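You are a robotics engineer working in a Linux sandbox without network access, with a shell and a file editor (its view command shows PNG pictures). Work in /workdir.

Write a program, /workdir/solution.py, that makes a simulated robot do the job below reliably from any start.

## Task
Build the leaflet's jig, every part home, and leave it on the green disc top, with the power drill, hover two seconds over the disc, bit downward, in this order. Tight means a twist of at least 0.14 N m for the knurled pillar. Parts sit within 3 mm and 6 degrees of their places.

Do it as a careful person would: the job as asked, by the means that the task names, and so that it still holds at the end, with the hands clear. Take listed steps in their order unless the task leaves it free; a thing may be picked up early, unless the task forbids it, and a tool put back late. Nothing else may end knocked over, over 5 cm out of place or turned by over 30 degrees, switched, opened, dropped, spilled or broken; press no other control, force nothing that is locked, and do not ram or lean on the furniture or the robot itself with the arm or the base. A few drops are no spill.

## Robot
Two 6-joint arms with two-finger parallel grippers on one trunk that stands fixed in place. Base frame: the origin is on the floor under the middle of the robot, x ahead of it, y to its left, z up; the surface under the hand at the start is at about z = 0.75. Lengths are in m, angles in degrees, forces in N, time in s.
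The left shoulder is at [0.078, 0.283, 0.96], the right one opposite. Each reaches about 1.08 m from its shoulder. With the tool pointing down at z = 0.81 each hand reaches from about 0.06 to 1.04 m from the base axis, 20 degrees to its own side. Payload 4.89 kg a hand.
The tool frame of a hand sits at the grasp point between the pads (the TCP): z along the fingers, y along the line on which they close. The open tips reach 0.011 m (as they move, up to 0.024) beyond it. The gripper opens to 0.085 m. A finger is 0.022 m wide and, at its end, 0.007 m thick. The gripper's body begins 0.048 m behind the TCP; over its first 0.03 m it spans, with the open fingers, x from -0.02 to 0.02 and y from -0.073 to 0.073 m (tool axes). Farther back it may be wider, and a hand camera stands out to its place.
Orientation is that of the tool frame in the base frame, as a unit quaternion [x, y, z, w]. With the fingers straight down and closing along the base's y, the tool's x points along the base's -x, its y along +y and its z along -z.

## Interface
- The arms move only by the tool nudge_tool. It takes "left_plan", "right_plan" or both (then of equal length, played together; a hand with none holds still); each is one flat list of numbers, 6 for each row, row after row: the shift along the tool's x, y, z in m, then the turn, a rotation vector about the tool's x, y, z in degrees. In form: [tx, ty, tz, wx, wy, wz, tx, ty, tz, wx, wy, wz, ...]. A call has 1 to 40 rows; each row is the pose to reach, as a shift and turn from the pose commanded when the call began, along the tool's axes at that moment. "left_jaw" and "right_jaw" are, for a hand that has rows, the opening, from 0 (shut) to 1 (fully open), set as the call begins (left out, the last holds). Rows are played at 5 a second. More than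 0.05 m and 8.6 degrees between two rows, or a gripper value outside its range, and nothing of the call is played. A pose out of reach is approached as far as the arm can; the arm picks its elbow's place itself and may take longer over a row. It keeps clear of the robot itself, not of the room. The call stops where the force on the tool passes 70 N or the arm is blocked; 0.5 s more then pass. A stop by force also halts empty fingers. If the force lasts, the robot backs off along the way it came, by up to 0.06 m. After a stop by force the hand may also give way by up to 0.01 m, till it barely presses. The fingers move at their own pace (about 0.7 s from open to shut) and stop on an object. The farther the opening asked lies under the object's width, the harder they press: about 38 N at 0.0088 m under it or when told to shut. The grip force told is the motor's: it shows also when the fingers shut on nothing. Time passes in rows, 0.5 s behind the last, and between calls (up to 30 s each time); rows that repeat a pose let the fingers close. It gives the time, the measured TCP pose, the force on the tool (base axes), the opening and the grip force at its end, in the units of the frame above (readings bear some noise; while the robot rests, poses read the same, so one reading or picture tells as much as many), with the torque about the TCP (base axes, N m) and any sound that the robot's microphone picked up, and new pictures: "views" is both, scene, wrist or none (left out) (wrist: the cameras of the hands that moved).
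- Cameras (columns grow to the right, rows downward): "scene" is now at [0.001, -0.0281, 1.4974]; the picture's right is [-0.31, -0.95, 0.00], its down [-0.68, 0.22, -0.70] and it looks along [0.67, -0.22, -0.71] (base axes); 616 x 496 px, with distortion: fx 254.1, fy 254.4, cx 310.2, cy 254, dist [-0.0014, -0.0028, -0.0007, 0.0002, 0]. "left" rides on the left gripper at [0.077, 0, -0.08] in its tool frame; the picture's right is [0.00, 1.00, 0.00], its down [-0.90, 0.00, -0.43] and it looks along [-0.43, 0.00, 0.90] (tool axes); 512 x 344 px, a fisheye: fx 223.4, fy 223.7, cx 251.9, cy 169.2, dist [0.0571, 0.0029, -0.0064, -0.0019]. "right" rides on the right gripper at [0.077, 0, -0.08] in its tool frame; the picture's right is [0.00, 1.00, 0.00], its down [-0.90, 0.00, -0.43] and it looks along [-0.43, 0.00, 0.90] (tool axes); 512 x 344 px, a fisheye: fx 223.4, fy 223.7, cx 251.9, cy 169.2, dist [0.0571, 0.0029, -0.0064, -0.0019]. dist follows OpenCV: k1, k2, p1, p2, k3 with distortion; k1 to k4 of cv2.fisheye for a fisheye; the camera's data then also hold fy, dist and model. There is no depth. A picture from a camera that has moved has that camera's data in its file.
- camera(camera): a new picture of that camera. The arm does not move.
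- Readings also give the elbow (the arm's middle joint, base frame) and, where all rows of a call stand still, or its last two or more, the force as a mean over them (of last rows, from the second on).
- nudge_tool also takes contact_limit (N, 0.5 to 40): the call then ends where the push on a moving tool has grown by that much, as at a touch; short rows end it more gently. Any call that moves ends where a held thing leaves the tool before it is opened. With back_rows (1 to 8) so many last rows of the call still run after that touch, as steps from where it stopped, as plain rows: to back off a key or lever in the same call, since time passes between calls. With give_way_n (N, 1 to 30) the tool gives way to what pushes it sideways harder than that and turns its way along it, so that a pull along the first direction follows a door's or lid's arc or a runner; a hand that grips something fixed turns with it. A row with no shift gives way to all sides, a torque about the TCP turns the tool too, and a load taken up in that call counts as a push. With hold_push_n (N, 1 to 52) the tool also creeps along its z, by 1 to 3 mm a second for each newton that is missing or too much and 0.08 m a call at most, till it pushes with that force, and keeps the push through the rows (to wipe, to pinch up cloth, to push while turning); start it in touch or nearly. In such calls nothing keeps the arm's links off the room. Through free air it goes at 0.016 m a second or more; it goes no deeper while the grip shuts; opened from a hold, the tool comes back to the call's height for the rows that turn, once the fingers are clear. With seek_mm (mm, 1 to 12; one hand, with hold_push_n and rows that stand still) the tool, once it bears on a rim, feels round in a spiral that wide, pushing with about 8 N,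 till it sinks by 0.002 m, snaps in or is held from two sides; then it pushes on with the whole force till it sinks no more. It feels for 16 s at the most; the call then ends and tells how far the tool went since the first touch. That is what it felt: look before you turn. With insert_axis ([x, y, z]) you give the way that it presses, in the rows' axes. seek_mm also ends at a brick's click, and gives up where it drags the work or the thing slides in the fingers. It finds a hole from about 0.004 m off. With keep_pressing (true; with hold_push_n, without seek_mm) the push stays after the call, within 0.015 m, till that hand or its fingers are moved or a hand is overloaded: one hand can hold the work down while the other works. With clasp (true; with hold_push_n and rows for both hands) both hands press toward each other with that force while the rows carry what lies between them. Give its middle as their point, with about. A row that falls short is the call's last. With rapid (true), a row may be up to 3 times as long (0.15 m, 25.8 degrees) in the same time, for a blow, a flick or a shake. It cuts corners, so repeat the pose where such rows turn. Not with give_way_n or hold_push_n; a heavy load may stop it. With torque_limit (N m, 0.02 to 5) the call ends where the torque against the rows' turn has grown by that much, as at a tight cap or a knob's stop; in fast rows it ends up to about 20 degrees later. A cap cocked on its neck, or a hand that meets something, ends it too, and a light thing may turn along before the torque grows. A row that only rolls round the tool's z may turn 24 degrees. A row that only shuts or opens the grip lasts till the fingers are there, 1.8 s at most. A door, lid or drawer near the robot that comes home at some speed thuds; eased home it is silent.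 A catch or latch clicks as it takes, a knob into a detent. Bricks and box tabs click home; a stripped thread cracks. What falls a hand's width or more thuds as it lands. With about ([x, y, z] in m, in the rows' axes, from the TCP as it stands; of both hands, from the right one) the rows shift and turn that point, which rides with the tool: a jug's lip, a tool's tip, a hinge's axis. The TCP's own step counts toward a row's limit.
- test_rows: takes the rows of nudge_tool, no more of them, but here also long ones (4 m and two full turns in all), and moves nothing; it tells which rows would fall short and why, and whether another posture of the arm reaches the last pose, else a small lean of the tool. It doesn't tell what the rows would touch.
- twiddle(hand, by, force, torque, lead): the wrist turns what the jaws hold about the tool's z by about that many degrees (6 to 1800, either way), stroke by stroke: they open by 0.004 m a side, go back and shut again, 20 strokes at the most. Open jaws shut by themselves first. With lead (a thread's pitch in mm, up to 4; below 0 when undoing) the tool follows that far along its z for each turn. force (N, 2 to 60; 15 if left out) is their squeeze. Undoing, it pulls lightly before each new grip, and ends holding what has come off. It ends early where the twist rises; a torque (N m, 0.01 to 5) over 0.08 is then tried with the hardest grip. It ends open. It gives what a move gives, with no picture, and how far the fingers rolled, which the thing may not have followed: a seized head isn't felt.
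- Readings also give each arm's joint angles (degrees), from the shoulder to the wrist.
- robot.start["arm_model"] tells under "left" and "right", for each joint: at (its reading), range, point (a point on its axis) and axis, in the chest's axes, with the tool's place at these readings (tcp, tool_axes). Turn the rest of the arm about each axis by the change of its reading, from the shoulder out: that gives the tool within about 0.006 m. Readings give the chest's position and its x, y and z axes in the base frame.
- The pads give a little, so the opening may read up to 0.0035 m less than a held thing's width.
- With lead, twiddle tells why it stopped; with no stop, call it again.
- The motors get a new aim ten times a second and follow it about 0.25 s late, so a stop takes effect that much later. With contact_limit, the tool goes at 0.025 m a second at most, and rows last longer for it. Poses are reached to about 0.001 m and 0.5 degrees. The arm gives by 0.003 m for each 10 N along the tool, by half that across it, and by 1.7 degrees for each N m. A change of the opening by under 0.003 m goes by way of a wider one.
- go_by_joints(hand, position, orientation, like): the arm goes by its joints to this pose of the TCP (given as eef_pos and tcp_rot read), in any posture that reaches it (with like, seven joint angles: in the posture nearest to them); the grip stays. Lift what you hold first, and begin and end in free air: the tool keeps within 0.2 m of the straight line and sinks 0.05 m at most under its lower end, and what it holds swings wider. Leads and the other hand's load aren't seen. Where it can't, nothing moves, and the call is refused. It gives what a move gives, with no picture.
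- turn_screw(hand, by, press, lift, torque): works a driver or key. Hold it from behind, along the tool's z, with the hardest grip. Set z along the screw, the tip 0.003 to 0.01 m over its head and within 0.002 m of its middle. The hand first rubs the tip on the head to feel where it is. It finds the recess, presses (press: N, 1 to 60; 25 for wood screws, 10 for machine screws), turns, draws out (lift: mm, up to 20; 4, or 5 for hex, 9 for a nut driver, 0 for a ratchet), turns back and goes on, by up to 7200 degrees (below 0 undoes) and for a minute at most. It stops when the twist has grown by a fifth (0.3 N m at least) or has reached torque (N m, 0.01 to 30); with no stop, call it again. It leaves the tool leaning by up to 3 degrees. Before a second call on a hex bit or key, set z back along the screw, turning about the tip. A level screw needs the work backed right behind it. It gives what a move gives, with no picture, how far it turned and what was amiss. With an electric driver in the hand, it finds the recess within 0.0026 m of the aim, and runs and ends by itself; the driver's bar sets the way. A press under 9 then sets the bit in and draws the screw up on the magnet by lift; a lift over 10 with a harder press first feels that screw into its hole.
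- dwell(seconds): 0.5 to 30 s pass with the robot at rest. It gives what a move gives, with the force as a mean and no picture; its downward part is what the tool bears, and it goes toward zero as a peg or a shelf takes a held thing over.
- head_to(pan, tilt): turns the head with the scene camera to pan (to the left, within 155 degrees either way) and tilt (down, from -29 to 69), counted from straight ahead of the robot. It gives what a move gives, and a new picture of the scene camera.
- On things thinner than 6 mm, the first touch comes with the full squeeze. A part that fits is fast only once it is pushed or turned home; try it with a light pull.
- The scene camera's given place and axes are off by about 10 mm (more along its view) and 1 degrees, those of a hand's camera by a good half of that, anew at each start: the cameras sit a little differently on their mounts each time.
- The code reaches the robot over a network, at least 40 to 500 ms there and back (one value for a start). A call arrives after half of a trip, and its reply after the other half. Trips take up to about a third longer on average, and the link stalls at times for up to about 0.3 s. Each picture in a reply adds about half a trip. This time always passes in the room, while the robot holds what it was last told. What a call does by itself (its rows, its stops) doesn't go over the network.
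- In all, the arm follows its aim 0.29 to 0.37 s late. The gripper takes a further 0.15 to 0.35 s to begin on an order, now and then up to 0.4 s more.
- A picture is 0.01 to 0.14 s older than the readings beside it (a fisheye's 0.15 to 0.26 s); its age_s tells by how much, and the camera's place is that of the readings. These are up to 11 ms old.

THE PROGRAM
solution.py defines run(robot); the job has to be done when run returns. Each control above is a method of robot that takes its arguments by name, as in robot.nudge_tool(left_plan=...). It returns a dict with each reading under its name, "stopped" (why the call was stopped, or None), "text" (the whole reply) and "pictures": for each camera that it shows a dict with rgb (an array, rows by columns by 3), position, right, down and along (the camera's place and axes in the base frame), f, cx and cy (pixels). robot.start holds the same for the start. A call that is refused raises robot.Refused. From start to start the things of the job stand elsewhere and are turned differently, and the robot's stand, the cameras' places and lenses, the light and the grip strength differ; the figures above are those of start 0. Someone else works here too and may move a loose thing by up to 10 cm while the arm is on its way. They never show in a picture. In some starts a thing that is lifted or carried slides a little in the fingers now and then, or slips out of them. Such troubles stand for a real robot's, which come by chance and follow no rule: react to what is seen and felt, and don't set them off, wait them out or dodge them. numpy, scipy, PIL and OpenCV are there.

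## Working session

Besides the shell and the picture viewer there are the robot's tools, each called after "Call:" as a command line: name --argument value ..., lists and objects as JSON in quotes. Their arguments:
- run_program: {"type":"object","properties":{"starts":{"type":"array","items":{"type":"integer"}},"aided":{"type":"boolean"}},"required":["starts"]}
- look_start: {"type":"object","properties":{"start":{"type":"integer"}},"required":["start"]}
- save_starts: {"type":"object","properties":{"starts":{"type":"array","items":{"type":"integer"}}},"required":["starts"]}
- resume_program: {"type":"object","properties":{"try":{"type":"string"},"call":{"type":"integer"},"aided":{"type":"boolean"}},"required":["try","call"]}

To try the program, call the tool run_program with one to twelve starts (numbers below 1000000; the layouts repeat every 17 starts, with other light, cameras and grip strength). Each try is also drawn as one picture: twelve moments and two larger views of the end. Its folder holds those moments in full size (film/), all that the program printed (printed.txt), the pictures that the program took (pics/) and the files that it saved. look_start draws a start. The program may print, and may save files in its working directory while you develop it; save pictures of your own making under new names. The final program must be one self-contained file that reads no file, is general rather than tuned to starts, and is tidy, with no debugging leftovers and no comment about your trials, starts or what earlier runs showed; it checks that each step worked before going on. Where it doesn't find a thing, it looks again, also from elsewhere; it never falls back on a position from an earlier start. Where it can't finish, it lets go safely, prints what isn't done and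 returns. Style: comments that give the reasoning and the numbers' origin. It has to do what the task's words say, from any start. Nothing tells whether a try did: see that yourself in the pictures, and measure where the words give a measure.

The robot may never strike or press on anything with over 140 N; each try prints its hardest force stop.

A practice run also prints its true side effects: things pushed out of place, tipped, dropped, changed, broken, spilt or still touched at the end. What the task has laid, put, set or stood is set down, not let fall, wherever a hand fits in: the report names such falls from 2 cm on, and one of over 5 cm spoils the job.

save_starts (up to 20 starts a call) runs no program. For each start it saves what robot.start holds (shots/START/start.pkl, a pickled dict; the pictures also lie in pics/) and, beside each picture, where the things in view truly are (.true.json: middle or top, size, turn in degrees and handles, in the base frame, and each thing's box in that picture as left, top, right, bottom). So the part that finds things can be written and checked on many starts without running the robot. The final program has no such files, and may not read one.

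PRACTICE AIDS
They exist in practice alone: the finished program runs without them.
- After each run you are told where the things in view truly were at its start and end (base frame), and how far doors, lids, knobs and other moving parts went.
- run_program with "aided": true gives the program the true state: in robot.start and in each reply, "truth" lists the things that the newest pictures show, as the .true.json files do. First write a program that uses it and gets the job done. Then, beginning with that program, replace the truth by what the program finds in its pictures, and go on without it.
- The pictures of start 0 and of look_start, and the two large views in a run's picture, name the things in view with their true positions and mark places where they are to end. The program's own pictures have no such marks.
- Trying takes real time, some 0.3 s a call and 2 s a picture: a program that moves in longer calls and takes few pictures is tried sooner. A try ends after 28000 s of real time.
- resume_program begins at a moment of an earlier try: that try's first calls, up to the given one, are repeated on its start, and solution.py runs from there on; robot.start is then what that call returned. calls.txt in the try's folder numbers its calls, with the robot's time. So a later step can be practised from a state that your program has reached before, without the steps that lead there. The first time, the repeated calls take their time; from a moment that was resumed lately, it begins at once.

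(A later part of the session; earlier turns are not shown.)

```bash
cd /workdir && cat src/40_job.py
```

```text
# ---------------------------------------------------------------- the job

TRIES = 8  # of each step
NEAR = (0.17, 0.21, 0.27, 0.36)  # distances for a near look, as room allows; at the first a pixel spans 0.0008


class Job:
    def __init__(self, robot):
        self.robot, self.room = robot, Room()
        self.left, self.right = Hand(robot, "left", self.room), Hand(robot, "right", self.room)
        self.board = self.drill = self.drill_home = None
        self.plates = {}  # plate: pose
        self.fitted = set()  # (part, hole) for what has been let go in its hole
        self.bridged = False
        self.top_face = None  # the bridge's mottling as it lay at first, its yaw counted like the base's
        self.face_down = False
        self.fallen = set()  # the names of the things that have slipped
        self.misfits = 0  # how many times in a row a part did not go in
        self.unsure = False  # about where the loose parts are
        self.hindered = False  # in the last try to grip a plate

    def attempt(self, step, *args):
        """Every step begins with empty hands and a look, so after a mishap it can begin again."""
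        for _ in range(TRIES):
            try:
                step(*args)
                return True
            except Trouble as why:
                print(f"{step.__name__.replace('_', ' ')}: {why}")
                self.recover()
        return False

    def recover(self):
        self.unsure = True
        for hand in (self.left, self.right):
            for _ in range(3):
                try:
                    if hand.thing:
                        hand.put_back(0.01)  # it may have slid down, or sit in a hole
                    if hand.lost:
                        self.note_fall(*hand.lost)
                        hand.lost = None
                    hand.withdraw()
                    break
                except Trouble as why:
                    print(f"drawing back: {why}")

    def note_fall(self, name, place):
        """What fell is sought under the place where the hand lost it."""
        self.fallen.add(name)
        place = at(place, self.floor(place))
        if name == "drill":
            self.note_drill(Pose(place, self.drill.yaw))
        for plate in (plate for plate in (BASE, BRIDGE) if plate.name == name):
            self.note(plate, Pose(place + UP * plate.thick, self.plates[plate].yaw))

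    def park(self, hand):
        goal = np.array([0.42, 0.52 * hand.outward, 1.2]), DOWN
        if np.linalg.norm(goal[0] - hand.place) > 0.05:
            hand.travel(goal)

    def floor(self, place):
        if apart(place, self.room.disc) < DISC_RADIUS:
            return DISC_Z
        return BOARD_Z if covers(self.board, BOARD_SIZE, place) else TABLE_Z

    def supports(self, points):
        """The heights on which small parts would lie at the points: the table's, the board's or a plate's."""
        heights = [covers(pose, (p.length, p.width), points) * pose.place[2] for p, pose in self.plates.items()]
        return np.max(heights + [np.where(covers(self.board, BOARD_SIZE, points), BOARD_Z, TABLE_Z)], 0)

    def note(self, plate, pose):
        """Once the bridge is on, the two plates' poses go together."""
        poses = {plate: pose}
        if self.bridged:
            base = pose.place - UP * BRIDGE_UP * (plate is BRIDGE)
            poses = {BASE: Pose(base, pose.yaw), BRIDGE: Pose(base + UP * BRIDGE_UP, pose.yaw)}
            self.room.things.pop("bridge", None)
        self.plates.update(poses)
        plate = BASE if self.bridged else plate
        shape = jig_shape(self.fitted, self.bridged) if plate is BASE else PLATE_SHAPE[plate]
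        self.room.things[plate.name] = self.plates[plate], shape

    def note_drill(self, pose):
        self.drill = pose
        self.room.things["drill"] = pose, DRILL_SHAPE

    def note_part(self, part, name, middle):
        self.room.things[name] = Pose(middle, 0), PART_SHAPE[part]

    def note_fitted(self, part, index, fitted=True):
        (self.fitted.add if fitted else self.fitted.discard)((part, index))
        self.note(BASE, self.plates[BASE])

    # ------------------------------------------------------------ finding things

    def survey(self):
        # Till the drill is found, the hands stay above its height everywhere over the table.
        self.room.things = {"unseen": (Pose(np.array([0.9, 0.0, TABLE_Z]), 0), (((0, 0, 0), (0.5, 1.0, 0.25), 0),))}
        self.plates = {}
        first = [View(picture) for picture in self.robot.start["pictures"].values()]
        self.find_disc(first)
        near = self.find_plates(first)
        self.park(self.right)
        # The loose parts lie before the board and beside it; the drill stands behind it, toward the disc.
        views = self.overview(near + (-0.11, 0, 0), 0.37)
        behind = near + (0.19, -0.18, 0.12)
        views += filter(None, [self.left.look_at(behind, (0.36, 0.42, 0.5), (yaw,), (20, 35), sight=25)
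                               for yaw in (-10, -50)])
        self.calibrate(self.left, views)
        self.locate_board(near, views)
        self.balance(self.left, views)
        self.note_drill(spot_drill(views, TABLE_Z) or self.search_drill(self.left, behind - UP * 0.15, -25))
        del self.room.things["unseen"]
        self.note_loose(views[:3])
        # Near pictures with the wrist rolled either way tell the camera's shift from its tilt.
        views += filter(None, [self.left.look_at(self.plates[BRIDGE].place, NEAR, yaws, (0,), (0.0, 0.05))
                               for yaws in ((-85, -60), (45, 25))])
        self.calibrate(self.left, views)
        self.top_face = mottling(self.locate(self.left, BRIDGE), self.plates[BRIDGE])
        self.park(self.left)
        sides = bearing(near - self.right.root) + np.array([(-60, -35, -20), (60, 35, 20)])
        views = list(filter(None, [self.right.look_at(near, (0.2, 0.24, 0.3, 0.36, 0.44), yaws, (0, 15, 30, 40))
                                   for yaws in sides]))
        self.park(self.right)
        self.calibrate(self.right, views, known=True)
        self.balance(self.right, views)

    def overview(self, middle, distance):
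        return list(filter(None, [self.left.look_at(middle + (0, y, 0), distance + np.array([0, 0.05, 0.12]), (0, -30))
                                  for y in (0.08, -0.08, -0.22)]))

    def find_disc(self, first):
        for target in (spot_disc(first)[0], (0.7, -0.45, DISC_Z), (0.7, -0.15, DISC_Z), (0.55, -0.7, DISC_Z)):
            views = [self.right.look_at(np.array(target), (0.34, 0.42, 0.5), (yaw,), sight=25) for yaw in (-20, 20)]
            if all(views):
                middle, share = spot_disc(views)
                if share > 0.2:
                    self.room.disc = middle
                    return
        raise Trouble("the disc is not in sight")

    def find_plates(self, first):
        """A rough place between the two plates, from the first pictures or else from a sweep of the left hand."""
        sweep = (self.left.look_at(np.array([x, y, BOARD_Z]), (0.42, 0.5), (0,))
                 for x, y in ((0.7, 0.25), (0.7, 0.0), (0.6, 0.5), (0.9, 0.2)))
        for view in filter(None, itertools.chain(first, sweep)):
            poses = [spot_plate(view, plate, BOARD_Z + plate.thick) for plate in (BASE, BRIDGE)]
            if all(poses) and apart(poses[0].place, poses[1].place) < 0.2:
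                return (poses[0].place + poses[1].place) / 2
        raise Trouble("the jig's plates are not in sight")

    def calibrate(self, hand, views, known=False):
        """Finds how the hand's camera really sits: only then do the plates' edges agree in all its pictures."""
        def spotted(plate):
            return next(filter(None, (spot_plate(view, plate, BOARD_Z + plate.thick) for view in views)), None)

        poses = self.plates or {plate: spotted(plate) for plate in (BASE, BRIDGE)}
        if not (views and all(poses.values())):
            raise Trouble("the jig's plates are not in sight")
        poses, mount, share = fit_plates(views, poses, hand.mount, known)
        if share < 0.25:
            raise Trouble(f"the {hand.side} camera's pictures of the plates don't agree")
        hand.mount = mount
        yaw = -90  # a plate's ends are alike, so the two yaws are counted the same way round
        for plate, pose in poses.items():
            yaw += wrap(pose.yaw - yaw, 180)
            self.note(plate, Pose(pose.place, yaw))

    def locate_board(self, near, views=()):
        """The board lies loose, so it is sought anew before anything is stood on it."""
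        views = list(views)
        for yaw in (0, -45, 30, -80):
            if yaw or not views:
                views += filter(None, [self.left.look_at(near, (0.33, 0.4, 0.48), (yaw,))])
            board = views and spot_board(views, near)
            if board:
                self.board = board
                self.room.things["board"] = board, BOARD_SHAPE
                return
        raise Trouble("the board is not in sight")

    def balance(self, hand, views):
        hand.balance = white_balance(views[1 % len(views)], self.board)
        for view in views:
            view.balance = hand.balance

    def loose(self, part):
        """The names of the loose parts of a kind, the nearest to the base first."""
        names = [name for name in self.room.things if name.startswith(part.name)]
        return sorted(names, key=lambda name: apart(self.room.things[name][0].place, self.plates[BASE].place))

    def forget(self, part):
        for name in self.loose(part):
            del self.room.things[name]

    def note_loose(self, views, ruled_out=()):
        """Notes the likeliest places of the parts that are still to be fitted."""
        fitted = [(*self.hole(*fit) + UP * 0.008, 0.013) for fit in self.fitted]
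        known = np.vstack([balls_of(self.drill, DRILL_SHAPE)] + fitted)
        grid = level_grid(self.board.place + (-0.05, -0.04, 0), (0.3, 0.4), 0, 0.0015)
        grid[..., 2] = self.supports(grid) + PILLAR.middle
        for part in (PILLAR, BUSH):
            self.forget(part)
            found = [place for place in spot_parts(views, part, grid, known)
                     if all(apart(place, other) > 0.025 for other in ruled_out)]
            for n, place in enumerate(found[:2 - sum(fit[0] is part for fit in self.fitted)]):
                self.note_part(part, f"{part.name} {n + 1}", place)
        self.unsure = False

    def find_part(self, part):
        """The name and lie of a loose part. After a mishap, and where none is found, the hand looks round."""
        ruled_out = []
        sweeps = [(-0.08, 0.37), (-0.18, 0.29), (0.02, 0.29), (-0.12, 0.25), (0.12, 0.37)]  # (x from the board, height)
        for sweep in sweeps if self.unsure else [None] + sweeps:
            views = sweep and self.overview(self.board.place + (sweep[0], 0, 0), sweep[1])
            if views and sweep is sweeps[0]:
                self.locate_board(self.board.place, views)
            for _ in range(2 if views else 1):
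                if views:
                    self.note_loose(views, ruled_out)
                for name in self.loose(part)[:1]:
                    near = self.room.things.pop(name)[0].place
                    lie = self.inspect(part, near)
                    if lie:
                        self.note_part(part, name, lie.middle)
                        return name, lie
                    ruled_out.append(near)
        raise Trouble(f"no {part.name} is in sight")

    def inspect(self, part, near):
        """Two near looks, from straight above and aslant, tell how a part lies there, if one does."""
        views = [self.left.look_at(near, (0.17, 0.22, 0.3), yaws, (0,), sight=sight)
                 for yaws, sight in (((0, -45, 45), 0), ((-45, 0, 45, -90), 30))]
        if not all(views):
            return None
        floors = set(self.supports(near + np.array([0.02 * heading(yaw) for yaw in range(0, 360, 45)])))
        lie, scores = fit_part(views, part, resting(part, near, floors), 0.018)
        if np.mean(scores) < 0.14 or min(scores) < PART_SHOWS:
            return None
        return None if any(apart(lie.middle, self.hole(*fit)) < 0.01 for fit in self.fitted) else lie

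    def hole(self, part, index):
        plate = BASE if part is PILLAR else BRIDGE
        return hole_of(plate, self.plates[plate], index)

    def locate(self, hand, plate):
        """Looks at a plate from near by, and returns that view.

        If it isn't there, the hand looks from farther off and other sides, then over all the board and the disc.
        """
        for middle, distances, off in ((None, NEAR, 0), (None, (0.3, 0.38, 0.45), 40), (None, (0.38, 0.45), -30),
                                       (self.board.place, (0.38, 0.45), 0), (self.room.disc, (0.3, 0.38), 0)):
            guess = self.plates[plate]
            if middle is not None:
                guess = Pose(middle + UP * (guess.place[2] - self.floor(guess.place)), guess.yaw)
            for _ in range(2):  # a plate that is found elsewhere gets another look
                yaws = np.add((hand.handy(guess.yaw), -45 * hand.outward, 0), off)
                view = hand.look_at(guess.place, distances, yaws, sides=(0.0, 0.06, -0.06))
                pose = view and match_plate(view, plate, guess, self.floor)
                if not pose:
                    break
                self.note(plate, pose)
                if apart(pose.place, guess.place) < 0.03 and distances is NEAR:
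                    return view
                guess, distances, off = pose, NEAR, 0
        raise Trouble(f"the {plate.name} is not in sight")

    def confirm(self, hand, plate):
        """A last picture from just over a plate, as someone may have moved it meanwhile."""
        pose = match_plate(hand.look(), plate, self.plates[plate], self.floor, 0.1)
        if pose is None or apart(pose.place, self.plates[plate].place) > 0.004:
            raise Trouble(f"the {plate.name} is no longer where it was")

    def search_drill(self, hand, near, facing):
        """Pictures from both sides of the bit show both marks; more are taken till they do."""
        views = []
        for off, distances in ((22, (0.3, 0.36, 0.44)), (-22, (0.3, 0.36, 0.44)), (-50, (0.33, 0.42, 0.5)),
                               (45, (0.33, 0.42, 0.5)), (0, (0.45, 0.55)), (-80, (0.4, 0.5))):
            views += filter(None, [hand.look_at(near + UP * 0.16, distances, (facing + off,), (20, 35), sight=25)])
            for floor in (TABLE_Z, BOARD_Z):
                pose = spot_drill(views, floor)
                if pose and self.floor(pose.place) == floor:
                    return pose
        raise Trouble("the drill is not in sight")

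    # ------------------------------------------------------------ taking things

    def take_part(self, part):
        """Grips a loose part from above. One that has fallen over or is hemmed in is first stood on a free spot."""
< truncated lines 293-398 >
..., shut fingertips draw it away.

        0.085 from the base's line, there is room for the open fingers between the two.
        """
        hand, base, near = self.left, self.plates[BASE], self.plates[BRIDGE].place
        view = hand.look_at(near, (0.24, 0.3), (0, -45, 45), (0,), sight=0)
        patches = view and rectangles([view], "bridge", level_grid(near, (0.2, 0.2), base.place[2], 0.002))
        if not patches:
            return
        middle, yaw, _, _ = max(patches, key=lambda patch: patch[2] * patch[3])
        aside = (middle - base.place) @ heading(base.yaw + 90)
        if abs(aside) < 0.075:
            shift = heading(base.yaw + 90) * (np.copysign(0.085, aside) - aside)
            hand.travel((middle + UP * (TIPS + 0.055), tool(hand.handy(yaw))), 0.0)
            if hand.feel(-UP * 0.065, 4):
                hand.go((hand.place + shift, hand.axes), step=0.002, hold_push_n=6)
                self.note(BRIDGE, Pose(at(middle + shift, self.floor(middle + shift) + BRIDGE.thick), yaw))
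            hand.go(raised(hand.now, 0.06), step=0.02)

    def move_base(self, hand, end, leans=(0,)):
        """Carries the base, with all that is on it, to a pose."""
        yaw, lean = self.take_plate(hand, BASE, leans)
        goal = plate_grip(BASE, end, hand.handy(end.yaw), lean)
        if end.place[2] > DISC_Z:
            hand.go(raised(hand.now, 0.025), step=0.015)
            hand.travel(raised(goal, 0.02), swing=6.0)
        else:
            hand.carry_low(goal)
        hand.set_down(goal, 0.012)
        self.note(BASE, Pose(end.place, self.plates[BASE].yaw + hand.handy(end.yaw) - yaw))
        hand.go(backed(hand.now, 0.05), step=0.02)

    # ------------------------------------------------------------ building the jig

    def enter(self, goal, depth, push):
        """Lowers what the hand holds into the jig, from over the goal, which has it on the rim."""
        hand = self.left
        goal = hand.placing(goal)
        hand.go((at(goal[0], hand.aim[0][2]), goal[1]), step=0.015)
        if not hand.feel(goal[0] - UP * (depth + 0.005) - hand.aim[0], 4):
            raise Trouble(f"the {hand.thing} met nothing")
        rim = max(goal[0][2], hand.place[2])  # what has slid in the fingers touches sooner
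        if rim - hand.place[2] < 0.003:
            hand.rest(rows=4, hold_push_n=push, seek_mm=4)
            hand.check()
        self.misfits = self.misfits + 1 if rim - hand.place[2] < 0.003 else 0
        if self.misfits:
            raise Trouble(f"the {hand.thing} did not go in")

    def over_seat(self, part, index, axes, push=0):
        """Feels with shut fingertips how far a part stands over its seat, and may press it. None: it isn't there."""
        hand = self.left
        seated = self.hole(part, index) + UP * (part.steps[-1][1] - part.steps[0][1] + TIPS)
        hand.travel((seated + UP * 0.018, axes), 0.0)
        touched = hand.feel(-UP * 0.024, 4)
        if touched and push:
            hand.rest(rows=5, hold_push_n=push)
        height = hand.place[2] - seated[2]
        hand.go(raised(hand.now, 0.03), step=0.015)
        return height if touched else None

    def in_hole(self, part, index, axes):
        """Whether a part that was let go in its hole earlier is still in it."""
        if (part, index) in self.fitted:
            height = self.over_seat(part, index, axes)
            self.note_fitted(part, index, height is not None and height < part.steps[0][1] - 0.003)
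        return (part, index) in self.fitted

    def fit_pillar(self, index):
        hand = self.left
        for plate in (BRIDGE, BASE):
            self.locate(hand, plate)
        if covers(self.plates[BASE], (BASE.length, BASE.width), balls_of(*self.room.things["bridge"])[:, :3]).any():
            self.draw_bridge_away()  # the base may rest on its edge
            self.locate(hand, BASE)
        site = plan_site(hand, self.plates[BASE], self.board)
        if site is not self.plates[BASE]:
            self.move_base(hand, site)
            self.locate(hand, BASE)
        hole = self.hole(PILLAR, index)
        gap, yaw = plan_strokes(hand, hole)
        if gap < 0.005:
            raise Trouble("the wrist has no room to turn the pillar")
        # The pillar is brought with the camera over the base, for the last look.
        outward = bearing(hole - self.plates[BASE].place)
        seeing = min(np.arange(yaw, yaw - STROKE, -15), key=lambda y: max(abs(wrap(y - outward)), 60))
        on_rim = hole + UP * grip_height(PILLAR), tool(seeing)
        # The tips then stay 0.0035 over the base, and the pads cover the knurl from the thread's start to its seat.
        grip = on_rim[0] + UP * (0.0015 - PILLAR.steps[0][1]), tool(yaw)
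        if self.in_hole(PILLAR, index, grip[1]):
            hand.travel(raised(grip, 0.05), 0.04)
            hand.feel(-UP * 0.05, 6)
            grip = hand.now
        else:
            self.take_part(PILLAR)
            hand.carry_low(on_rim)
            self.confirm(hand, BASE)
            self.enter(on_rim, THREAD_DEPTH, 6)
            hand.let_go(0.037)
            self.note_fitted(PILLAR, index)
            grip = at(hand.place, grip[0][2]), grip[1]  # the hole has guided the hand to its true place
            hand.go(raised(grip, 0.002), step=0.01)
        try:
            self.screw(grip)
        finally:
            hand.rest(0.04)
            hand.go(raised(hand.now, 0.045), step=0.02)
        height = self.over_seat(PILLAR, index, grip[1])
        if height is None or height > 0.001:
            raise Trouble("the pillar is not down on the base")

    def stroke(self, by, opening, shift, **options):
        """Sets the fingers, shifts along the tool, then rolls the wrist. Tells whether the twist ended it."""
        n = int(np.ceil(abs(by) / 24))
        rows = [(0, 0, 0, 0, 0, 0)] * 2 + [(0, 0, shift, 0, 0, by * i / n) for i in range(n + 1)]
        stopped = self.left.play(rows, opening, **options)
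        if stopped and "torque" not in stopped:
            raise Trouble(f"the left hand was stopped: {stopped}")
        return bool(stopped)

    def screw(self, grip):
        """Runs the pillar down its four turns, then tightens it.

        Pressing on it keeps the loose base from turning along. The arm gives 0.3 mm a newton, so 0.0015 is 5 N.
        """
        hand = self.left
        for _ in range(14):
            hand.go(grip, swing=8.5)
            seated = self.stroke(STROKE, 0.0, 0.0015, torque_limit=0.1)
            if not hand.holds(2 * PILLAR.steps[1][2]):
                raise Trouble("the pillar is not between the fingers")
            if not seated:
                self.stroke(-STROKE, 0.036, -0.0015)
            elif self.tighten(grip):
                return
        raise Trouble("the pillar does not come tight")

    def tighten(self, grip):
        """In small steps, and let go under twist: after a stop by torque the wrist swings back and would loosen it.

        The twist grows by 0.007 N m a degree. A reading is good to 0.03, so six must average 0.03 over what is asked.
        """
        hand, twists = self.left, [0] * 6
        hand.rest(0.036)
        hand.go(grip, swing=8.5)
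        hand.rest(0.0)
        while len(twists) < 26 and np.mean(twists[-6:]) < TIGHT + 0.03:
            hand.play([(0, 0, 0.0018 if len(twists) == 6 else 0, 0, 0, 1.5)])
            twists.append(hand.twist)
        hand.rest(0.036)
        return np.mean(twists[-6:]) >= TIGHT + 0.03

    def bridge_is_on(self):
        """At any other height than its own in the jig, less than half of the bridge's outline would fit."""
        hand, base = self.left, self.plates[BASE]
        view = hand.look_at(base.place, (0.2, 0.24, 0.3), (hand.handy(base.yaw), -45, 0))
        pose = view and match_plate(view, BRIDGE, Pose(base.place + UP * BRIDGE_UP, base.yaw), self.floor, 0.55)
        if pose:
            self.bridged = True
            self.note(BRIDGE, pose)
        return self.bridged

    def fit_bridge(self):
        hand = self.left
        self.forget(PILLAR)
        if self.unsure and self.bridge_is_on():
            return
        self.locate(hand, BASE)
        yaw, _ = self.take_plate(hand, BRIDGE)
        if self.face_down:
            self.turn_bridge_over(yaw)
            raise Trouble("the bridge lay face down")
        base = self.plates[BASE]
        goal = plate_grip(BRIDGE, Pose(base.place + UP * BRIDGE_UP, base.yaw), yaw + base.yaw - self.plates[BRIDGE].yaw)
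        # The bridge would hide the base from above, so the last look is from beside it, on the side that it comes from.
        beside = 0.08 * heading(base.yaw + 90)
        hand.carry_low((goal[0] + beside * np.sign(beside @ (hand.place - base.place)), goal[1]))
        self.confirm(hand, BASE)
        hand.carry_low(goal)
        pins = PILLAR.steps[2][1] - PILLAR.steps[2][0]
        self.enter(raised(goal, pins), pins, 8)
        hand.rest(rows=5, hold_push_n=10)
        if not -0.007 < hand.place[2] - hand.placing(goal)[0][2] < 0.0025:  # the push may slide the fingers down
            raise Trouble("the bridge does not go down over the pins")
        hand.let_go(BRIDGE.width + SPARE)
        self.note(BRIDGE, Pose(at(base.place, self.floor(base.place) + BRIDGE.thick), base.yaw))
        hand.go(raised(hand.now, 0.045), step=0.02)
        if not self.bridge_is_on():
            raise Trouble("the bridge is not on the pillars")

    def fit_bush(self, index):
        hand = self.left
        self.locate(hand, BRIDGE)
        on_rim = self.hole(BUSH, index) + UP * grip_height(BUSH), tool(hand.handy(self.plates[BRIDGE].yaw))
        if not self.in_hole(BUSH, index, on_rim[1]):
            hand.heard = ""
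            self.take_part(BUSH)
            hand.carry_low(on_rim)
            self.confirm(hand, BRIDGE)
            self.enter(on_rim, BUSH.steps[0][1], 8)
            hand.rest(rows=5, hold_push_n=14)
            if "snap" not in hand.heard and hand.place[2] > hand.placing(on_rim)[0][2] - BUSH.steps[0][1]:
                raise Trouble("the bush jams on its way in")
            # The fingers open before the hand rises: even a light pull unclicks the bush.
            hand.let_go(0.036)
            self.note_fitted(BUSH, index)
            hand.go(raised(hand.now, 0.035), step=0.02)
        height = self.over_seat(BUSH, index, on_rim[1], push=18)
        if height is None or height > 0.001 or "snap" not in hand.heard:
            raise Trouble("the bush did not click in")

    # ------------------------------------------------------------ to the disc

    def jig_to_disc(self):
        hand = self.right
        self.forget(BUSH)
        if ease_of_delivery(hand, self.plates[BASE]) < 0.008:
            self.park(hand)
            self.locate_board(self.board.place)
            middle = plan_handover(self.left, hand, self.board)
            if middle is None:
                raise Trouble("there is no place for the jig that both hands reach")
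            self.move_base(self.left, middle)
        self.park(self.left)
        self.move_base(hand, disc_site(hand), LEANS)
        self.locate(hand, BRIDGE)

    # ------------------------------------------------------------ the drill

    def locate_drill(self, hand):
        self.park(self.right if hand is self.left else self.left)
        self.note_drill(self.search_drill(hand, self.drill.place, self.drill.yaw + 180))

    def take_drill(self, hand, grip, before, width, mark, lifted):
        hand.travel(before, OPENING)
        if not shows_mark(hand.look(), within(self.drill, mark)):
            raise Trouble("the drill is no longer where it was")
        hand.go((grip[0] + (before[0] - grip[0]) * 0.5, grip[1]), step=0.02)
        hand.grasp(grip, "drill", width, 22, doubt=0.01)  # set down with more than its weight, its foot comes flat
        hand.go(lifted, step=0.006)
        hand.rest()
        hand.check()
        if hand.force[2] > -12:  # it weighs 17 N
            raise Trouble("the drill stayed behind")

    def leave_drill(self, hand, away):
        """Draws the open hand away. If the drill hangs on a finger, the hand goes lower and tries again."""
        place = hand.place
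        for lower in (0.005, 0.01, 0.015):
            if hand.force[2] > -6 and not hand.go((hand.aim[0] + away, hand.aim[1]), step=0.02, contact_limit=6):
                return
            hand.go((place - UP * lower, hand.axes), step=0.005)
            hand.rest()
        raise Trouble("the fingers don't come free of the drill")

    def carry_drill(self, end):
        plan = plan_carry((self.left, self.right), self.drill, end)
        if plan:
            self.locate_drill(plan[0])
            plan = plan_carry(plan[:1], self.drill, end)
        if plan is None:
            raise Trouble("the drill is out of reach")
        hand, style = plan
        start, grip, way = self.drill, head_grip(self.drill, *style), carrying(self.drill, end, style)
        self.take_drill(hand, grip, raised(backed(grip, 0.03), 0.05), HEAD_WIDTH, DRILL_MARKS[0], way[0])
        self.drill_home = self.drill_home or start
        hand.go(*way[1:], step=0.02, swing=4.0)
        hand.set_down(head_grip(end, *style), 0.018)
        self.note_drill(end)
        self.leave_drill(hand, UP * 0.05 - hand.axes[:, 2] * 0.03)

    def hover_drill(self):
        hand = self.right
        if plan_hover(hand, self.drill)[0] < 0.008:
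            self.park(hand)
            self.locate_board(self.board.place)
            stand = plan_stand(self.left, hand, self.drill, self.board)
            if stand is None:
                raise Trouble("there is no place for the drill that the right hand reaches")
            self.carry_drill(stand)
        self.locate_drill(self.left)
        self.park(self.left)
        gap, side, way = plan_hover(hand, self.drill)
        if gap < 0.008:
            raise Trouble("the right hand has no room to take the drill")
        grip = handle_grip(self.drill, side)
        self.take_drill(hand, grip, backed(grip, 0.08), HANDLE_DEPTH, DRILL_TRIGGER, way[0])
        hand.go(*way[1:-1], step=0.03, swing=5.0)
        hand.go(way[-1], step=0.015)
        hand.read(self.robot.dwell(seconds=3))
        hand.check()
        hand.put_back(0.015)
        self.leave_drill(hand, -hand.axes[:, 2] * 0.08)

    def return_drill(self):
        if self.drill_home:
            self.carry_drill(self.drill_home)

    def clear_hands(self):
        self.park(self.left)
        self.park(self.right)


def run(robot):
    job = Job(robot)
    steps = [(job.survey,), (job.fit_pillar, 0), (job.fit_pillar, 3), (job.fit_bridge,), (job.fit_bush, 1),
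             (job.fit_bush, 2), (job.jig_to_disc,), (job.hover_drill,)]
    while steps and job.attempt(*steps[0]):
        steps.pop(0)
    steps += [(step,) for step in (job.return_drill, job.clear_hands) if not job.attempt(step)]
    if steps:
        print("Not done:", ", ".join(step[0].__name__.replace("_", " ") for step in steps))
```

```bash
cd /workdir && sed -n 288,402p src/40_job.py
```

```text
    # ------------------------------------------------------------ taking things

    def take_part(self, part):
        """Grips a loose part from above. One that has fallen over or is hemmed in is first stood on a free spot."""
        hand = self.left
        name, lie = self.find_part(part)
        # A pillar that stands on its pin looks nearly as one on its thread does, but it won't go in.
        on_top = lie.middle[2] - self.supports(lie.middle) > part.middle - 0.003  # not sunk in a hole
        if self.misfits > 1 and tilt_of(lie.axis) < 9 and on_top:
            self.misfits, lie = 0, Lie(lie.middle + UP * (extent(part, -UP) - part.middle), -UP)
        for _ in range(4):
            under = "board" if self.floor(lie.middle) == BOARD_Z else "table"
            plan = tilt_of(lie.axis) < 9 and plan_part_grip(hand, part, lie, (name, under))
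            if plan:
                self.approach_part(part, name, lie, *plan)
                hand.grasp(plan[0], name, 2 * part.steps[1][2], 3)
                return
            lie = self.inspect(part, self.stand_up(part, name, lie))
            if lie is None:
                break
            self.note_part(part, name, lie.middle)
        raise Trouble(f"the {name} does not stand")

    def approach_part(self, part, name, lie, grip, opening):
        hand = self.left
        hand.travel(backed(grip, 0.05), opening)
        if PartSight(hand.look(), part).scores(lie, CUBE * 0.0005).max() < PART_SHOWS:
            raise Trouble(f"the {name} is no longer where it was")
        hand.go(backed(grip, 0.03), step=0.02)

    def spots(self, name):
        """Free places for a part: on the board's front strip, between its holes, and on the table before it.

        Those within the leaning gripper's sweep, 0.11, of the drill's bit come last.
        """
        spots = [within(self.board, (x, y, 0)) for x in (-0.08, -0.05) for y in (-0.065, 0, 0.065)]
        spots += [at(within(self.board, (-0.17, y, 0)), TABLE_Z) for y in (-0.07, 0, 0.07)]
        spots = [spot for spot in spots if self.room.gap(np.array([[*spot, 0]]), (name, "board", "table")) > 0.03]
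        place, bit = self.room.things[name][0].place, within(self.drill, DRILL_TIP)
        return sorted(spots, key=lambda spot: (apart(spot, bit) < 0.11, -spot[2], apart(spot, place)))

    def stand_up(self, part, name, lie):
        """Returns where the part was set down."""
        hand = self.left
        plan = plan_righting(hand, part, lie, name, self.spots(name))
        if plan is None:
            raise Trouble(f"there is no room to take the {name}")
        grip, way, opening = plan
        self.approach_part(part, name, lie, grip, opening)
        hand.grasp(grip, name, 0.03, 3, doubt=0.018)  # any grip on it will do
        hand.carry_low(*way)
        hand.set_down(way[-1], 0.008)
        middle = hand.place + hand.axes[:, 2] * (TIPS - 0.004)
        hand.go(backed(hand.now, 0.05), step=0.02)
        return middle

    def take_plate(self, hand, plate, leans=(0,)):
        """Grips a plate across its middle. Returns the hand's yaw and lean."""
        if self.hindered and not self.bridged:
            self.draw_bridge_away()
        self.hindered = True
        top = BRIDGE if self.bridged else plate  # the bridge hides most of the base
        view = self.locate(hand, top)
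        if plate is BRIDGE:
            self.note_face(view)
        pose = self.plates[plate]
        style = plan_plate_grip(hand, plate, pose, leans, (self.plates[BASE].yaw - pose.yaw) * (not self.face_down))
        if style is None:
            raise Trouble(f"there is no room to grip the {plate.name}")
        grip = plate_grip(plate, pose, *style)
        hand.travel(backed(grip, 0.05), plate.width + SPARE)
        self.confirm(hand, top)
        hand.go(backed(grip, 0.03), step=0.02)
        hand.grasp(grip, plate.name, plate.width, 6 if self.bridged else 3)
        self.hindered = False
        return style

    def note_face(self, view):
        """Bushes don't click into the bridge's underside, and a fall may have turned it over, or end for end.

        Two pictures of one face agree by 0.6 and more, of different faces by 0.3 at most.
        """
        place, yaw = self.plates[BRIDGE]
        pattern = mottling(view, self.plates[BRIDGE])
        same, ends_changed = pattern @ self.top_face, pattern[::-1] @ self.top_face
        if ends_changed > max(same, 0.45):
            self.note(BRIDGE, Pose(place, yaw + 180))
        self.face_down = max(same, ends_changed) < 0.45 and "bridge" in self.fallen

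    def turn_bridge_over(self, yaw):
        """Lays the held bridge down where there is room, and turns it over there. `yaw` is the hand's."""
        hand = self.left
        gap, pose, way = plan_turning(hand, self.board)
        if gap < 0.006:
            raise Trouble("there is no room to turn the bridge over")
        goal = plate_grip(BRIDGE, pose, yaw + wrap(pose.yaw - yaw, 180))
        hand.carry_low(goal)
        hand.set_down(goal, 0.012)
        self.note(BRIDGE, pose)
        hand.go(raised(hand.now, 0.05), step=0.02)
        hand.travel(backed(way[0], 0.05))
        hand.grasp(way[0], "bridge", BRIDGE.width, 4)
        if hand.go(*way[1:-1], step=0.01, swing=4.0, contact_limit=15):
            raise Trouble("the bridge does not pivot")
        hand.set_down(way[-1], 0.012)
        self.note(BRIDGE, pose)
        hand.go(raised(hand.now, 0.05), step=0.02)

    def draw_bridge_away(self):
        """If the bridge lies close to the base or leans on it, shut fingertips draw it away.

        0.085 from the base's line, there is room for the open fingers between the two.
        """
        hand, base, near = self.left, self.plates[BASE], self.plates[BRIDGE].place
```

```bash
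cd /workdir && cat src/30_hand.py
```

```text
# ---------------------------------------------------------------- the room and the arms

CLEARANCE = 0.008  # of a thing that is carried low: the arm cuts a corner by half of that


class Room:
    """The things found so far, for the arms to keep clear of: the robot's own moves don't heed the room."""

    def __init__(self):
        self.disc = None
        self.things = {}  # name: (pose, shape)

    def gap(self, balls, skip=()):
        """The least distance of balls (rows of x, y, z, radius) from all things but those named."""
        points = balls[:, :3]
        gaps = [points[:, 2] - (0 if "table" in skip else TABLE_Z)]
        if self.disc is not None and "disc" not in skip:
            out, over = np.linalg.norm(points[:, :2] - self.disc[:2], axis=1), points[:, 2] - DISC_Z
            shoulder = 0.6 * (out - DISC_TOP_RADIUS) + 0.8 * over - 0.015  # a cone that covers the rounded edge
            gaps.append(np.max([out - DISC_RADIUS, over, shoulder], 0))
        for name, (pose, shape) in self.things.items():
            local = (points - pose.place) @ turn("z", pose.yaw)
            for middle, half, rounding in () if name in skip else shape:
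                over = abs(local - middle) - half
                gaps.append(np.linalg.norm(np.maximum(over, 0), axis=1) + np.minimum(over.max(1), 0) - rounding)
        return float((np.min(gaps, 0) - balls[:, 3]).min())


def balls_of(pose, shape):
    """Balls that fill a shape so closely that no part fits between them."""
    balls = []
    for middle, half, rounding in shape:
        lines = [np.linspace(-h, h, int(np.ceil(2 * h / (0.015 + 3 * rounding))) + 1) for h in half]
        balls += [(*within(pose, np.add(middle, spot)), rounding) for spot in itertools.product(*lines)]
    return np.array(balls)


def moved(balls, place, axes):
    return np.hstack([balls[:, :3] @ axes.T + place, balls[:, 3:]])


def held(balls, place, axes):
    """Balls in the axes of the tool that holds them."""
    return np.hstack([(balls[:, :3] - place) @ axes, balls[:, 3:]])


def gripper_balls(width, slack):
    """Balls that cover the gripper's body, its camera and its fingers, in the tool's axes.

    The fingertips' balls are smaller by `slack`: they may come that much nearer to things than the rest.
    """
    tip = finger_reach(width)
    balls = [(0, 0, -0.1, 0.037), (0.082, 0, -0.095, 0.024), (0.05, 0, -0.1, 0.018), (-0.038, 0, -0.098, 0.02)]
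    for side in (-1, 1):
        balls += [(x, side * (width / 2 + 0.004), tip - back, 0.004 - slack)
                  for x in (-0.007, 0.007) for back in (0.004, 0.018)]
        balls += [(0, side * (width / 2 + 0.008), tip - 0.036, 0.015), (0, side * (width / 2 + 0.014), -0.045, 0.02),
                  (0, side * 0.05, -0.068, 0.023), (0, side * 0.018, -0.068, 0.023)]
    return np.array(balls)


class Arm:
    """Reach and clearance of one arm. A goal is a tool pose, (place, axes).

    From the robot's arm model: upper arm 0.425 and forearm 0.392 long, a step of 0.134 inward, a neck of 0.1,
    and 0.242 from the wrist's middle to the TCP. The arm keeps its elbow up, as it starts.
    """

    def __init__(self, start, side, room):
        self.side, self.room = side, room
        self.root = np.add(start["arm_model"][side]["point"][0], start["chest position"])
        self.outward = np.sign(self.root[1])
        self.place = None  # of the TCP
        self.load = np.zeros((0, 4))  # what the hand carries, as balls in the tool's axes

    def handy(self, yaw):
        """Of the two yaws at which the fingers close along the same line, the one that turns the wrist less."""
        return wrap(yaw + 20 * self.outward, 180) - 20 * self.outward

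    def posture(self, place, axes):
        """The last joint's angle, and balls that cover the links, or None where the arm can't work."""
        wrist = place - 0.242 * axes[:, 2]
        span = max(apart(wrist, self.root), 0.2)
        out = heading(bearing(wrist - self.root) + self.outward * np.degrees(np.arcsin(0.134 / span)))
        left = np.array([-out[1], out[0], 0])
        neck = np.cross(axes[:, 2], left)
        square = np.linalg.norm(neck)  # near zero, two wrist joints line up
        neck /= square + 1e-9
        roll = np.degrees(np.arctan2(neck @ axes[:, 1], -neck @ axes[:, 0]))
        knuckle = wrist - 0.1 * neck
        end = knuckle + self.outward * 0.134 * left
        reach = np.linalg.norm(end - self.root)
        if span < 0.25 or square < 0.35 or abs(roll) > 172 or not 0.2 < reach < 0.808:  # just within the limits
            return roll, None
        along = (end - self.root) / reach
        part = (0.425 ** 2 - 0.392 ** 2 + reach ** 2) / (2 * reach)
        elbow = self.root + along * part + np.cross(along, left) * np.sqrt(0.425 ** 2 - part ** 2)
        links = ((elbow, end, 10, 0.045), (end + self.outward * 0.02 * left, knuckle, 5, 0.045),
                 (knuckle - 0.025 * neck, wrist, 4, 0.045),
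                 (wrist - 0.025 * axes[:, 2], place - 0.13 * axes[:, 2], 5, 0.043))  # (from, to, balls, radius)
        return roll, np.vstack([np.linspace((*a, r), (*b, r), n) for a, b, n, r in links])

    def route(self, goals, step=0.045, swing=8.0):
        """Rows from the first goal through the others, within the robot's limits of 0.05 m and 8.6 degrees."""
        rows = []
        for (p, a), (q, b) in zip(goals, goals[1:]):
            # The shortest turn may cross the last joint's end stop: then that joint's share is laid out apart.
            first, last = self.posture(p, a)[0], self.posture(q, b)[0]
            if abs(last - first) < 120:
                first = last = 0.0
            a = a @ turn("z", -first)
            rotation = Rotation.from_matrix(a.T @ b @ turn("z", -last)).as_rotvec()
            angle = np.degrees(np.linalg.norm(rotation)) + abs(last - first)
            n = int(max(np.linalg.norm(q - p) / step, angle / swing)) + 1
            for t in np.arange(1, n + 1) / n:
                axes = a @ Rotation.from_rotvec(rotation * t).as_matrix() @ turn("z", first + (last - first) * t)
                rows.append((p + (q - p) * t, axes))
        return rows

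    def gap(self, goals, width, skip=(), load=None, slack=0.0):
        """The least clearance on the way through the goals; -1 out of reach. The gripper may touch `skip`."""
        gripper = np.vstack([gripper_balls(width, slack), self.load if load is None else load])
        rolls = [self.posture(*goal)[0] for goal in goals]
        if load is not None and np.any(abs(np.diff(rolls)) >= 120):  # the wrist would unwind and tip the load
            return -1.0
        least, before = 1.0, None
        for place, axes in goals[:1] + self.route(goals, 0.025, 12.0):
            roll, links = self.posture(place, axes)
            if links is not None and (before is None or abs(roll - before) < 90):
                least = min(least, self.room.gap(links))
            elif place is not self.place:  # where the arm stands, it may be a little beyond the planning's limits
                return -1.0
            least = min(least, self.room.gap(moved(gripper, place, axes), skip))
            before = roll
        return least

    def way(self, start, goal, *body):
        """Goals of a clear way, or None: straight, else slantwise up, over the things or round them.

        `body` is what `gap` takes after its goals.
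        """
        ends = min(self.gap([start], *body), self.gap([goal], *body)) - 0.002
        back = heading(bearing(self.root - goal[0]))
        ways = [[goal]]
        ways += [[(at(start[0] + (goal[0] - start[0]) * t, goal[0][2]), goal[1]), goal] for t in (0.5, 0.35, 0.2)]
        ways += [[(at(place + back * away, max(place[2], z)), axes) for place, axes in (start, goal)] + [goal]
                 for z in (0.86, 0.89, 0.92, 0.96, 1.04, 1.12) for away in (0.0, 0.08, 0.16)]
        return next((way for need in (0.02, 0.008) for way in ways
                     if self.gap([start] + way, *body) > np.clip(ends, -0.01, need)), None)


# opening: before the grip. weight: the push that shows that the thing is borne. entry: its pose and shape.
# miss: from the planned grip to the TCP, in the tool's axes.
Hold = namedtuple("Hold", "grip opening width weight entry miss")


class Hand(Arm):
    """Moves, grips and looks."""

    def __init__(self, robot, side, room):
        super().__init__(robot.start, side, room)
        self.robot = robot
        self.mount, self.balance = np.zeros(6), np.ones(3)
        self.heard = ""
        self.thing = None  # the name of what it holds
        self.hold = None
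        self.trail = []  # the goals that it has passed with that thing
        self.lost = None  # (name, place) of what last fell out of the fingers
        self.read(robot.start)

    def read(self, reply):
        self.reply = reply
        self.place = np.array(reply[self.side + "_eef_pos"])
        self.axes = Rotation.from_quat(reply[self.side + "_tcp_rot"]).as_matrix()
        self.aim = self.now  # the commanded pose, from which the robot counts its rows
        self.width = reply[self.side + "_width"]
        self.force = np.array(reply.get(self.side + "_mean force", reply[self.side + "_wrist_force"]))
        self.twist = -np.dot(reply[self.side + "_ft_torque"], self.axes[:, 2])  # that the hand puts on, round its z
        self.heard += "".join(line for line in reply["text"].split("\n") if line.startswith("heard"))

    @property
    def now(self):
        return self.place, self.axes

    def play(self, rows, opening=None, **options):
        """Plays rows of shifts and turns in the tool's axes. Returns why the call stopped, or None."""
        options[self.side + "_plan"] = [float(v) for row in rows for v in row]
        if opening is not None:
            options[self.side + "_jaw"] = float(np.clip(opening / OPENING, 0, 1))
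        place, axes = self.aim
        place, axes = place + axes @ rows[-1][:3], axes @ Rotation.from_rotvec(rows[-1][3:], degrees=True).as_matrix()
        try:
            self.read(self.robot.nudge_tool(**options))
        except self.robot.Refused as why:
            raise Trouble(f"a move was refused: {why}") from None
        # Each move ends with a fresh error of about 0.001, so only a larger miss corrects the aim at once.
        miss = np.linalg.norm(place - self.place)
        if not self.reply["stopped"] and "hold_push_n" not in options and miss < 0.01:
            self.aim = place + (self.place - place) * np.interp(miss, (0.0018, 0.003), (0.25, 0.8)), axes
        return self.reply["stopped"]

    def go(self, *goals, step=0.045, swing=8.0, opening=None, **options):
        """Straight lines through the goals. Only a move that was meant to touch may be stopped."""
        left = goals
        while left:
            start, start_axes = self.aim
            rows = self.route([self.aim, *left], step, swing)
            count = min(39, int(160 / swing)) if len(rows) > 20 else 20  # a call turns by less than a half turn
            rows, left = rows[:count] + rows[-1:] * (len(rows) <= count), rows[count:]
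            stopped = self.play([(*(place - start) @ start_axes,
                                  *Rotation.from_matrix(start_axes.T @ axes).as_rotvec(degrees=True))
                                 for place, axes in rows], opening, **options)
            if self.thing:
                self.trail += rows[:np.argmin([np.linalg.norm(p - self.place) for p, _ in rows])] if stopped else rows
            self.check()
            if stopped and not options:
                raise Trouble(f"the {self.side} hand was stopped: {stopped}")
            if stopped:
                return stopped
        return None

    def travel(self, goal, opening=None, **pace):
        way = self.way(self.now, goal, max(self.width, opening or 0))
        if way is None:
            raise Trouble(f"the {self.side} hand has no clear way")
        self.go(*way, opening=opening, **pace)

    def carry_low(self, *goals):
        """Carries the held thing over the goals' places, slowly and close over all that lies between.

        A turned part that falls even 0.05 can roll off the table. Carried low, it stays where it slips.
        """
        balls = np.vstack([gripper_balls(self.width, 0), self.load])

        def lowest(place, axes):
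            around = np.vstack([moved(balls, at(place, 0) + CLEARANCE * heading(a), axes) for a in range(0, 360, 90)])
            z = TABLE_Z
            while (gap := self.room.gap(around + (0, 0, z, 0))) < CLEARANCE - 1e-4:
                z += max(CLEARANCE - gap, 0.001)
            return at(place, z), axes

        rows = [lowest(*row) for row in [self.aim] + self.route([self.aim, *goals], CLEARANCE, 4.0)]
        # Each step is cleared by a little more than the last, as the thing may have slid down meanwhile.
        rows = [raised(row, 0.15 * max(row[0][2] - rows[0][0][2], 0)) for row in rows]
        if max(place[2] for place, _ in rows) > self.place[2] + 0.1 or self.gap(rows, self.width) < 0.003:
            self.go(raised(self.aim, 0.025), step=0.01)  # something tall is in the way
            self.travel(raised(goals[-1], 0.025))
            return
        self.go(rows[0], step=0.01)
        if self.go(*rows[1:], contact_limit=4):
            raise Trouble(f"the {self.thing} met something on its way")

    def feel(self, shift, limit):
        """Moves till it pushes with `limit`; rows of 0.003 end that gently. Tells whether it touched."""
        return self.go((self.aim[0] + shift, self.aim[1]), step=0.003, swing=4.0, contact_limit=limit) is not None

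    def rest(self, opening=None, rows=3, **options):
        return self.play(np.zeros((rows, 6)), opening, **options)

    def holds(self, width, doubt=0.0055):
        """The pads give by up to 0.0035, and a thing may sit a little askew."""
        return abs(self.width - width) < doubt and self.reply[self.side + "_grasp_force"] > 8

    def grasp(self, grip, thing, width, weight, doubt=0.0055):
        """Feels its way to the grip from just before it, and shuts the fingers.

        0.0095 under the width gives the full grip. If the thing slips, the fingers then can't snap at a part of it.
        """
        if self.feel(grip[0] - self.aim[0], 6) and (grip[0] - self.place) @ grip[1][:, 2] > 0.004:
            raise Trouble(f"the fingers met something on the way to the {thing}")
        opening = self.width
        self.rest(width - doubt - 0.004)
        if not self.holds(width, doubt):
            self.rest(opening)
            raise Trouble(f"the fingers missed the {thing}")
        miss = (self.place - grip[0]) @ self.axes * (1, 0, 1)  # along y the fingers centre the thing
        self.hold = Hold(grip, opening, self.width, weight, self.room.things.pop(thing), miss)
        self.thing, self.load, self.trail = thing, held(balls_of(*self.hold.entry), *self.now), []

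    def placing(self, goal):
        """The goal that brings the held thing to where the planned grip would have it."""
        return goal[0] + goal[1] @ self.hold.miss, goal[1]

    def check(self):
        """After each move: is the thing still between the fingers?"""
        thing = self.thing
        if thing is None or self.holds(self.hold.width):
            return
        self.rest()  # the fingers may still be on their way
        if self.width > 0.004 and self.holds(self.width):
            self.hold = self.hold._replace(width=self.width)
            raise Trouble(f"the {thing} shifted in the fingers")
        self.lost = thing, self.place
        self.let_go(self.hold.opening)
        raise Trouble(f"the {thing} slipped out of the fingers")

    def let_go(self, opening):
        self.thing, self.load = None, self.load[:0]
        self.rest(opening)

    def set_down(self, goal, doubt):
        """Lowers the thing till something bears its weight, and lets go if that is within `doubt` of the goal."""
        goal, weight = self.placing(goal), self.hold.weight
        self.go((at(goal[0], self.aim[0][2]), goal[1]), step=0.015, swing=4.0)
        if not self.feel(goal[0] - UP * (0.011 + GIVE * weight) - self.aim[0], weight):
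            raise Trouble(f"nothing bears the {self.thing}")
        slid = self.place[2] - goal[0][2]
        if slid > doubt:
            raise Trouble(f"something lies under the {self.thing}")
        if slid > 0.004:  # it settles between loosened fingers, which go back to where they are known to come free
            self.let_go(self.width + 0.008)
            self.feel(-UP * slid, 8)
        self.let_go(self.hold.opening)

    def put_back(self, higher):
        """Retraces the way that the held thing came, and sets it down where it was taken."""
        thing, grip = self.thing, self.hold.grip
        trail = list(itertools.takewhile(lambda goal: np.linalg.norm(goal[0] - self.place) > 0.02, self.trail))
        way = [raised(goal, higher) for goal in trail[::-1] if apart(goal[0], grip[0]) > 0.003]
        self.go(raised(self.aim, 2 * higher), step=0.01)  # a call of its own: a cut corner would jam a part in its hole
        self.go(*way, step=0.05, swing=8.5)
        self.set_down(grip, 0.04)
        self.room.things[thing] = self.hold.entry

    def withdraw(self):
        """Draws the empty hand back till a fallen part, 0.03 high, is cleared, or its body nears something overhead."""
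        balls = gripper_balls(self.width, 0)
        whole, body = ([self.room.gap(moved(some, *backed(self.now, cm / 100))) for cm in range(13)]
                       for some in (balls, balls[balls[:, 2] < -0.04]))
        cm = next((cm for cm in range(12) if whole[cm] > 0.03 or body[cm + 1] < min(body[cm], 0.005)), 12)
        if cm:
            self.go(backed(self.now, cm / 100), step=0.02)

    def look(self):
        reply = self.robot.camera(camera=self.side)
        return View(reply["pictures"][self.side], self.mount, self.balance, self.width)

    def look_at(self, target, distances, yaws, leans=(0, 15, 30), sides=(0.0,), sight=10):
        """A picture from the first clear pose that has the target `sight` degrees off the fingers' direction.

        The picture's middle lies at 25 degrees; beyond it the fingers begin to hide things.
        """
        for distance, lean, side, yaw in itertools.product(distances, leans, sides, yaws):
            axes = tool(yaw, lean)
            goal = target + axes @ ((0, side, 0) - CAMERA_AT - distance * turn("y", -sight) @ UP), axes
            if self.gap([goal], OPENING) > 0.02 and self.way(self.now, goal, self.width):
                self.travel(goal)
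                if self.width < 0.065:  # the fingers would hide the picture's middle
                    self.rest(OPENING)
                return self.look()
        return None
```

```bash
cd /workdir && cat runs/034_start65/printed.txt | head -40; grep -n '!!!!\|====' runs/034_start65/log.txt | head -80; cat dev/sh.sh dev/ev.sh dev/x_drop.py
```

```text
fit pillar: the pillar 1 slipped out of the fingers
fit pillar: injected drop
fit pillar: the pillar 1 slipped out of the fingers
fit pillar: the pillar 1 slipped out of the fingers
fit pillar: the pillar 1 does not stand
fit pillar: the pillar 1 slipped out of the fingers
fit pillar: the pillar 1 did not go in
fit pillar: the pillar is not between the fingers
fit pillar: no pillar is in sight
Not done: fit pillar, fit bridge, fit bush, fit bush, jig to disc, hover drill
1:==== survey () t=0.0
49:==== fit_pillar (0,) t=60.6
71:!!!! fit pillar: the pillar 1 slipped out of the fingers
200:==== fit_pillar (3,) t=329.2
228:!!!! fit pillar: injected drop
265:!!!! fit pillar: the pillar 1 slipped out of the fingers
301:!!!! fit pillar: the pillar 1 slipped out of the fingers
414:!!!! fit pillar: the pillar 1 does not stand
445:!!!! fit pillar: the pillar 1 slipped out of the fingers
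485:!!!! fit pillar: the pillar 1 did not go in
537:!!!! fit pillar: the pillar is not between the fingers
650:!!!! fit pillar: no pillar is in sight
651:==== return_drill () t=1062.7
652:==== clear_hands () t=1062.7
654:!!!! Not done: fit pillar, fit bridge, fit bush, fit bush, jig to disc, hover drill
#!/bin/bash
# sh.sh RUN FROM TO: condensed log lines
f=$(ls -d /workdir/runs/$1*|sort|head -1)/log.txt
sed -n "$2,$3p" $f | sed -E 's#[a-z_]+/([a-z_]+/[a-z_]+ n=)#\1#; s#[a-z_]+/([a-z_]+/[a-z_]+ n=)#\1#; s#[a-z_]+/([a-z_]+/[a-z_]+ n=)#\1#; s/, /,/g; s/contact_limit/cl/; s/torque_limit/tl/; s/hold_push_n/push/; s/^ +//; s/(view [0-9]+) .*/\1/; s/stopped in row/row/; s/ \((left|right) hand\)//; s/the force on the tool changed by as much as was asked.*/touch/; s/; the commanded.*//; s/knurled //; s/drill bush/bush/' | { [ -z "$T" ] && sed -E 's/ T=\[[^]]*\]//' || cat; } | grep -v "${X:-travel/go\|look_at/rest\|^spot_}" | awk '/^view/{v=v" "$2; next} {if(v)printf "(v%s) ",v; v=""; print}' | cut -c1-${W:-170}
#!/bin/bash
# ev.sh RUN PATTERN BEFORE AFTER [nth]: log lines round a message
f=$(ls -d /workdir/runs/$1*|sort|head -1)/log.txt
n=$(grep -n -- "$2" $f | sed -n "${5:-1}p" | cut -d: -f1)
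sed -n "$((n>$3?n-$3:1)),$((n+$4))p" $f | sed -E 's#[a-z_]+/([a-z_]+/[a-z_]+ n=)#\1#; s#[a-z_]+/([a-z_]+/[a-z_]+ n=)#\1#; s#[a-z_]+/([a-z_]+/[a-z_]+ n=)#\1#; s/, /,/g; s/contact_limit/cl/; s/torque_limit/tl/; s/hold_push_n/push/; s/^ +//; s/(view [0-9]+) .*/\1/; s/stopped in row/row/; s/ \((left|right) hand\)//; s/the force on the tool changed by as much as was asked.*/touch/; s/; the commanded.*//' | cut -c1-${W:-190}

_carry = Hand.carry_low
_DONE = []
def _carry2(self, *goals):
    step = max(i for i, l in enumerate(_LOG) if l.startswith('===='))
    if self.thing.startswith(('bush', 'pillar')) and _sys._getframe(1).f_code.co_name != 'stand_up' and step not in _DONE:
        _DONE.append(step)
        rng = np.random.default_rng(int(abs(self.robot.start['left_eef_pos'][1]) * 1e4) + len(_DONE) + int(_time.time()))
        f = rng.uniform(0.25, 0.95); a, b = self.aim, goals[-1]
        rows = self.route([a, b], 0.004, 4.0); k = int(f * (len(rows) - 1))
        _carry(self, rows[k])
        _log(f"INJECT at {f:.2f} {_r(self.place)}")
        thing, self.thing = self.thing, None
        far = self.place + unit(at(b[0] - a[0], 0)) * 0.02
        lean = Rotation.from_rotvec(heading(rng.uniform(0, 360)) * 20, degrees=True).as_matrix()
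        self.go(raised(self.aim, 0.004))
        self.go((self.aim[0], lean @ self.aim[1]))
        self.lost = thing, self.place
        self.let_go(0.046)
        raise Trouble("injected drop")
    return _carry(self, *goals)
Hand.carry_low = _carry2
```

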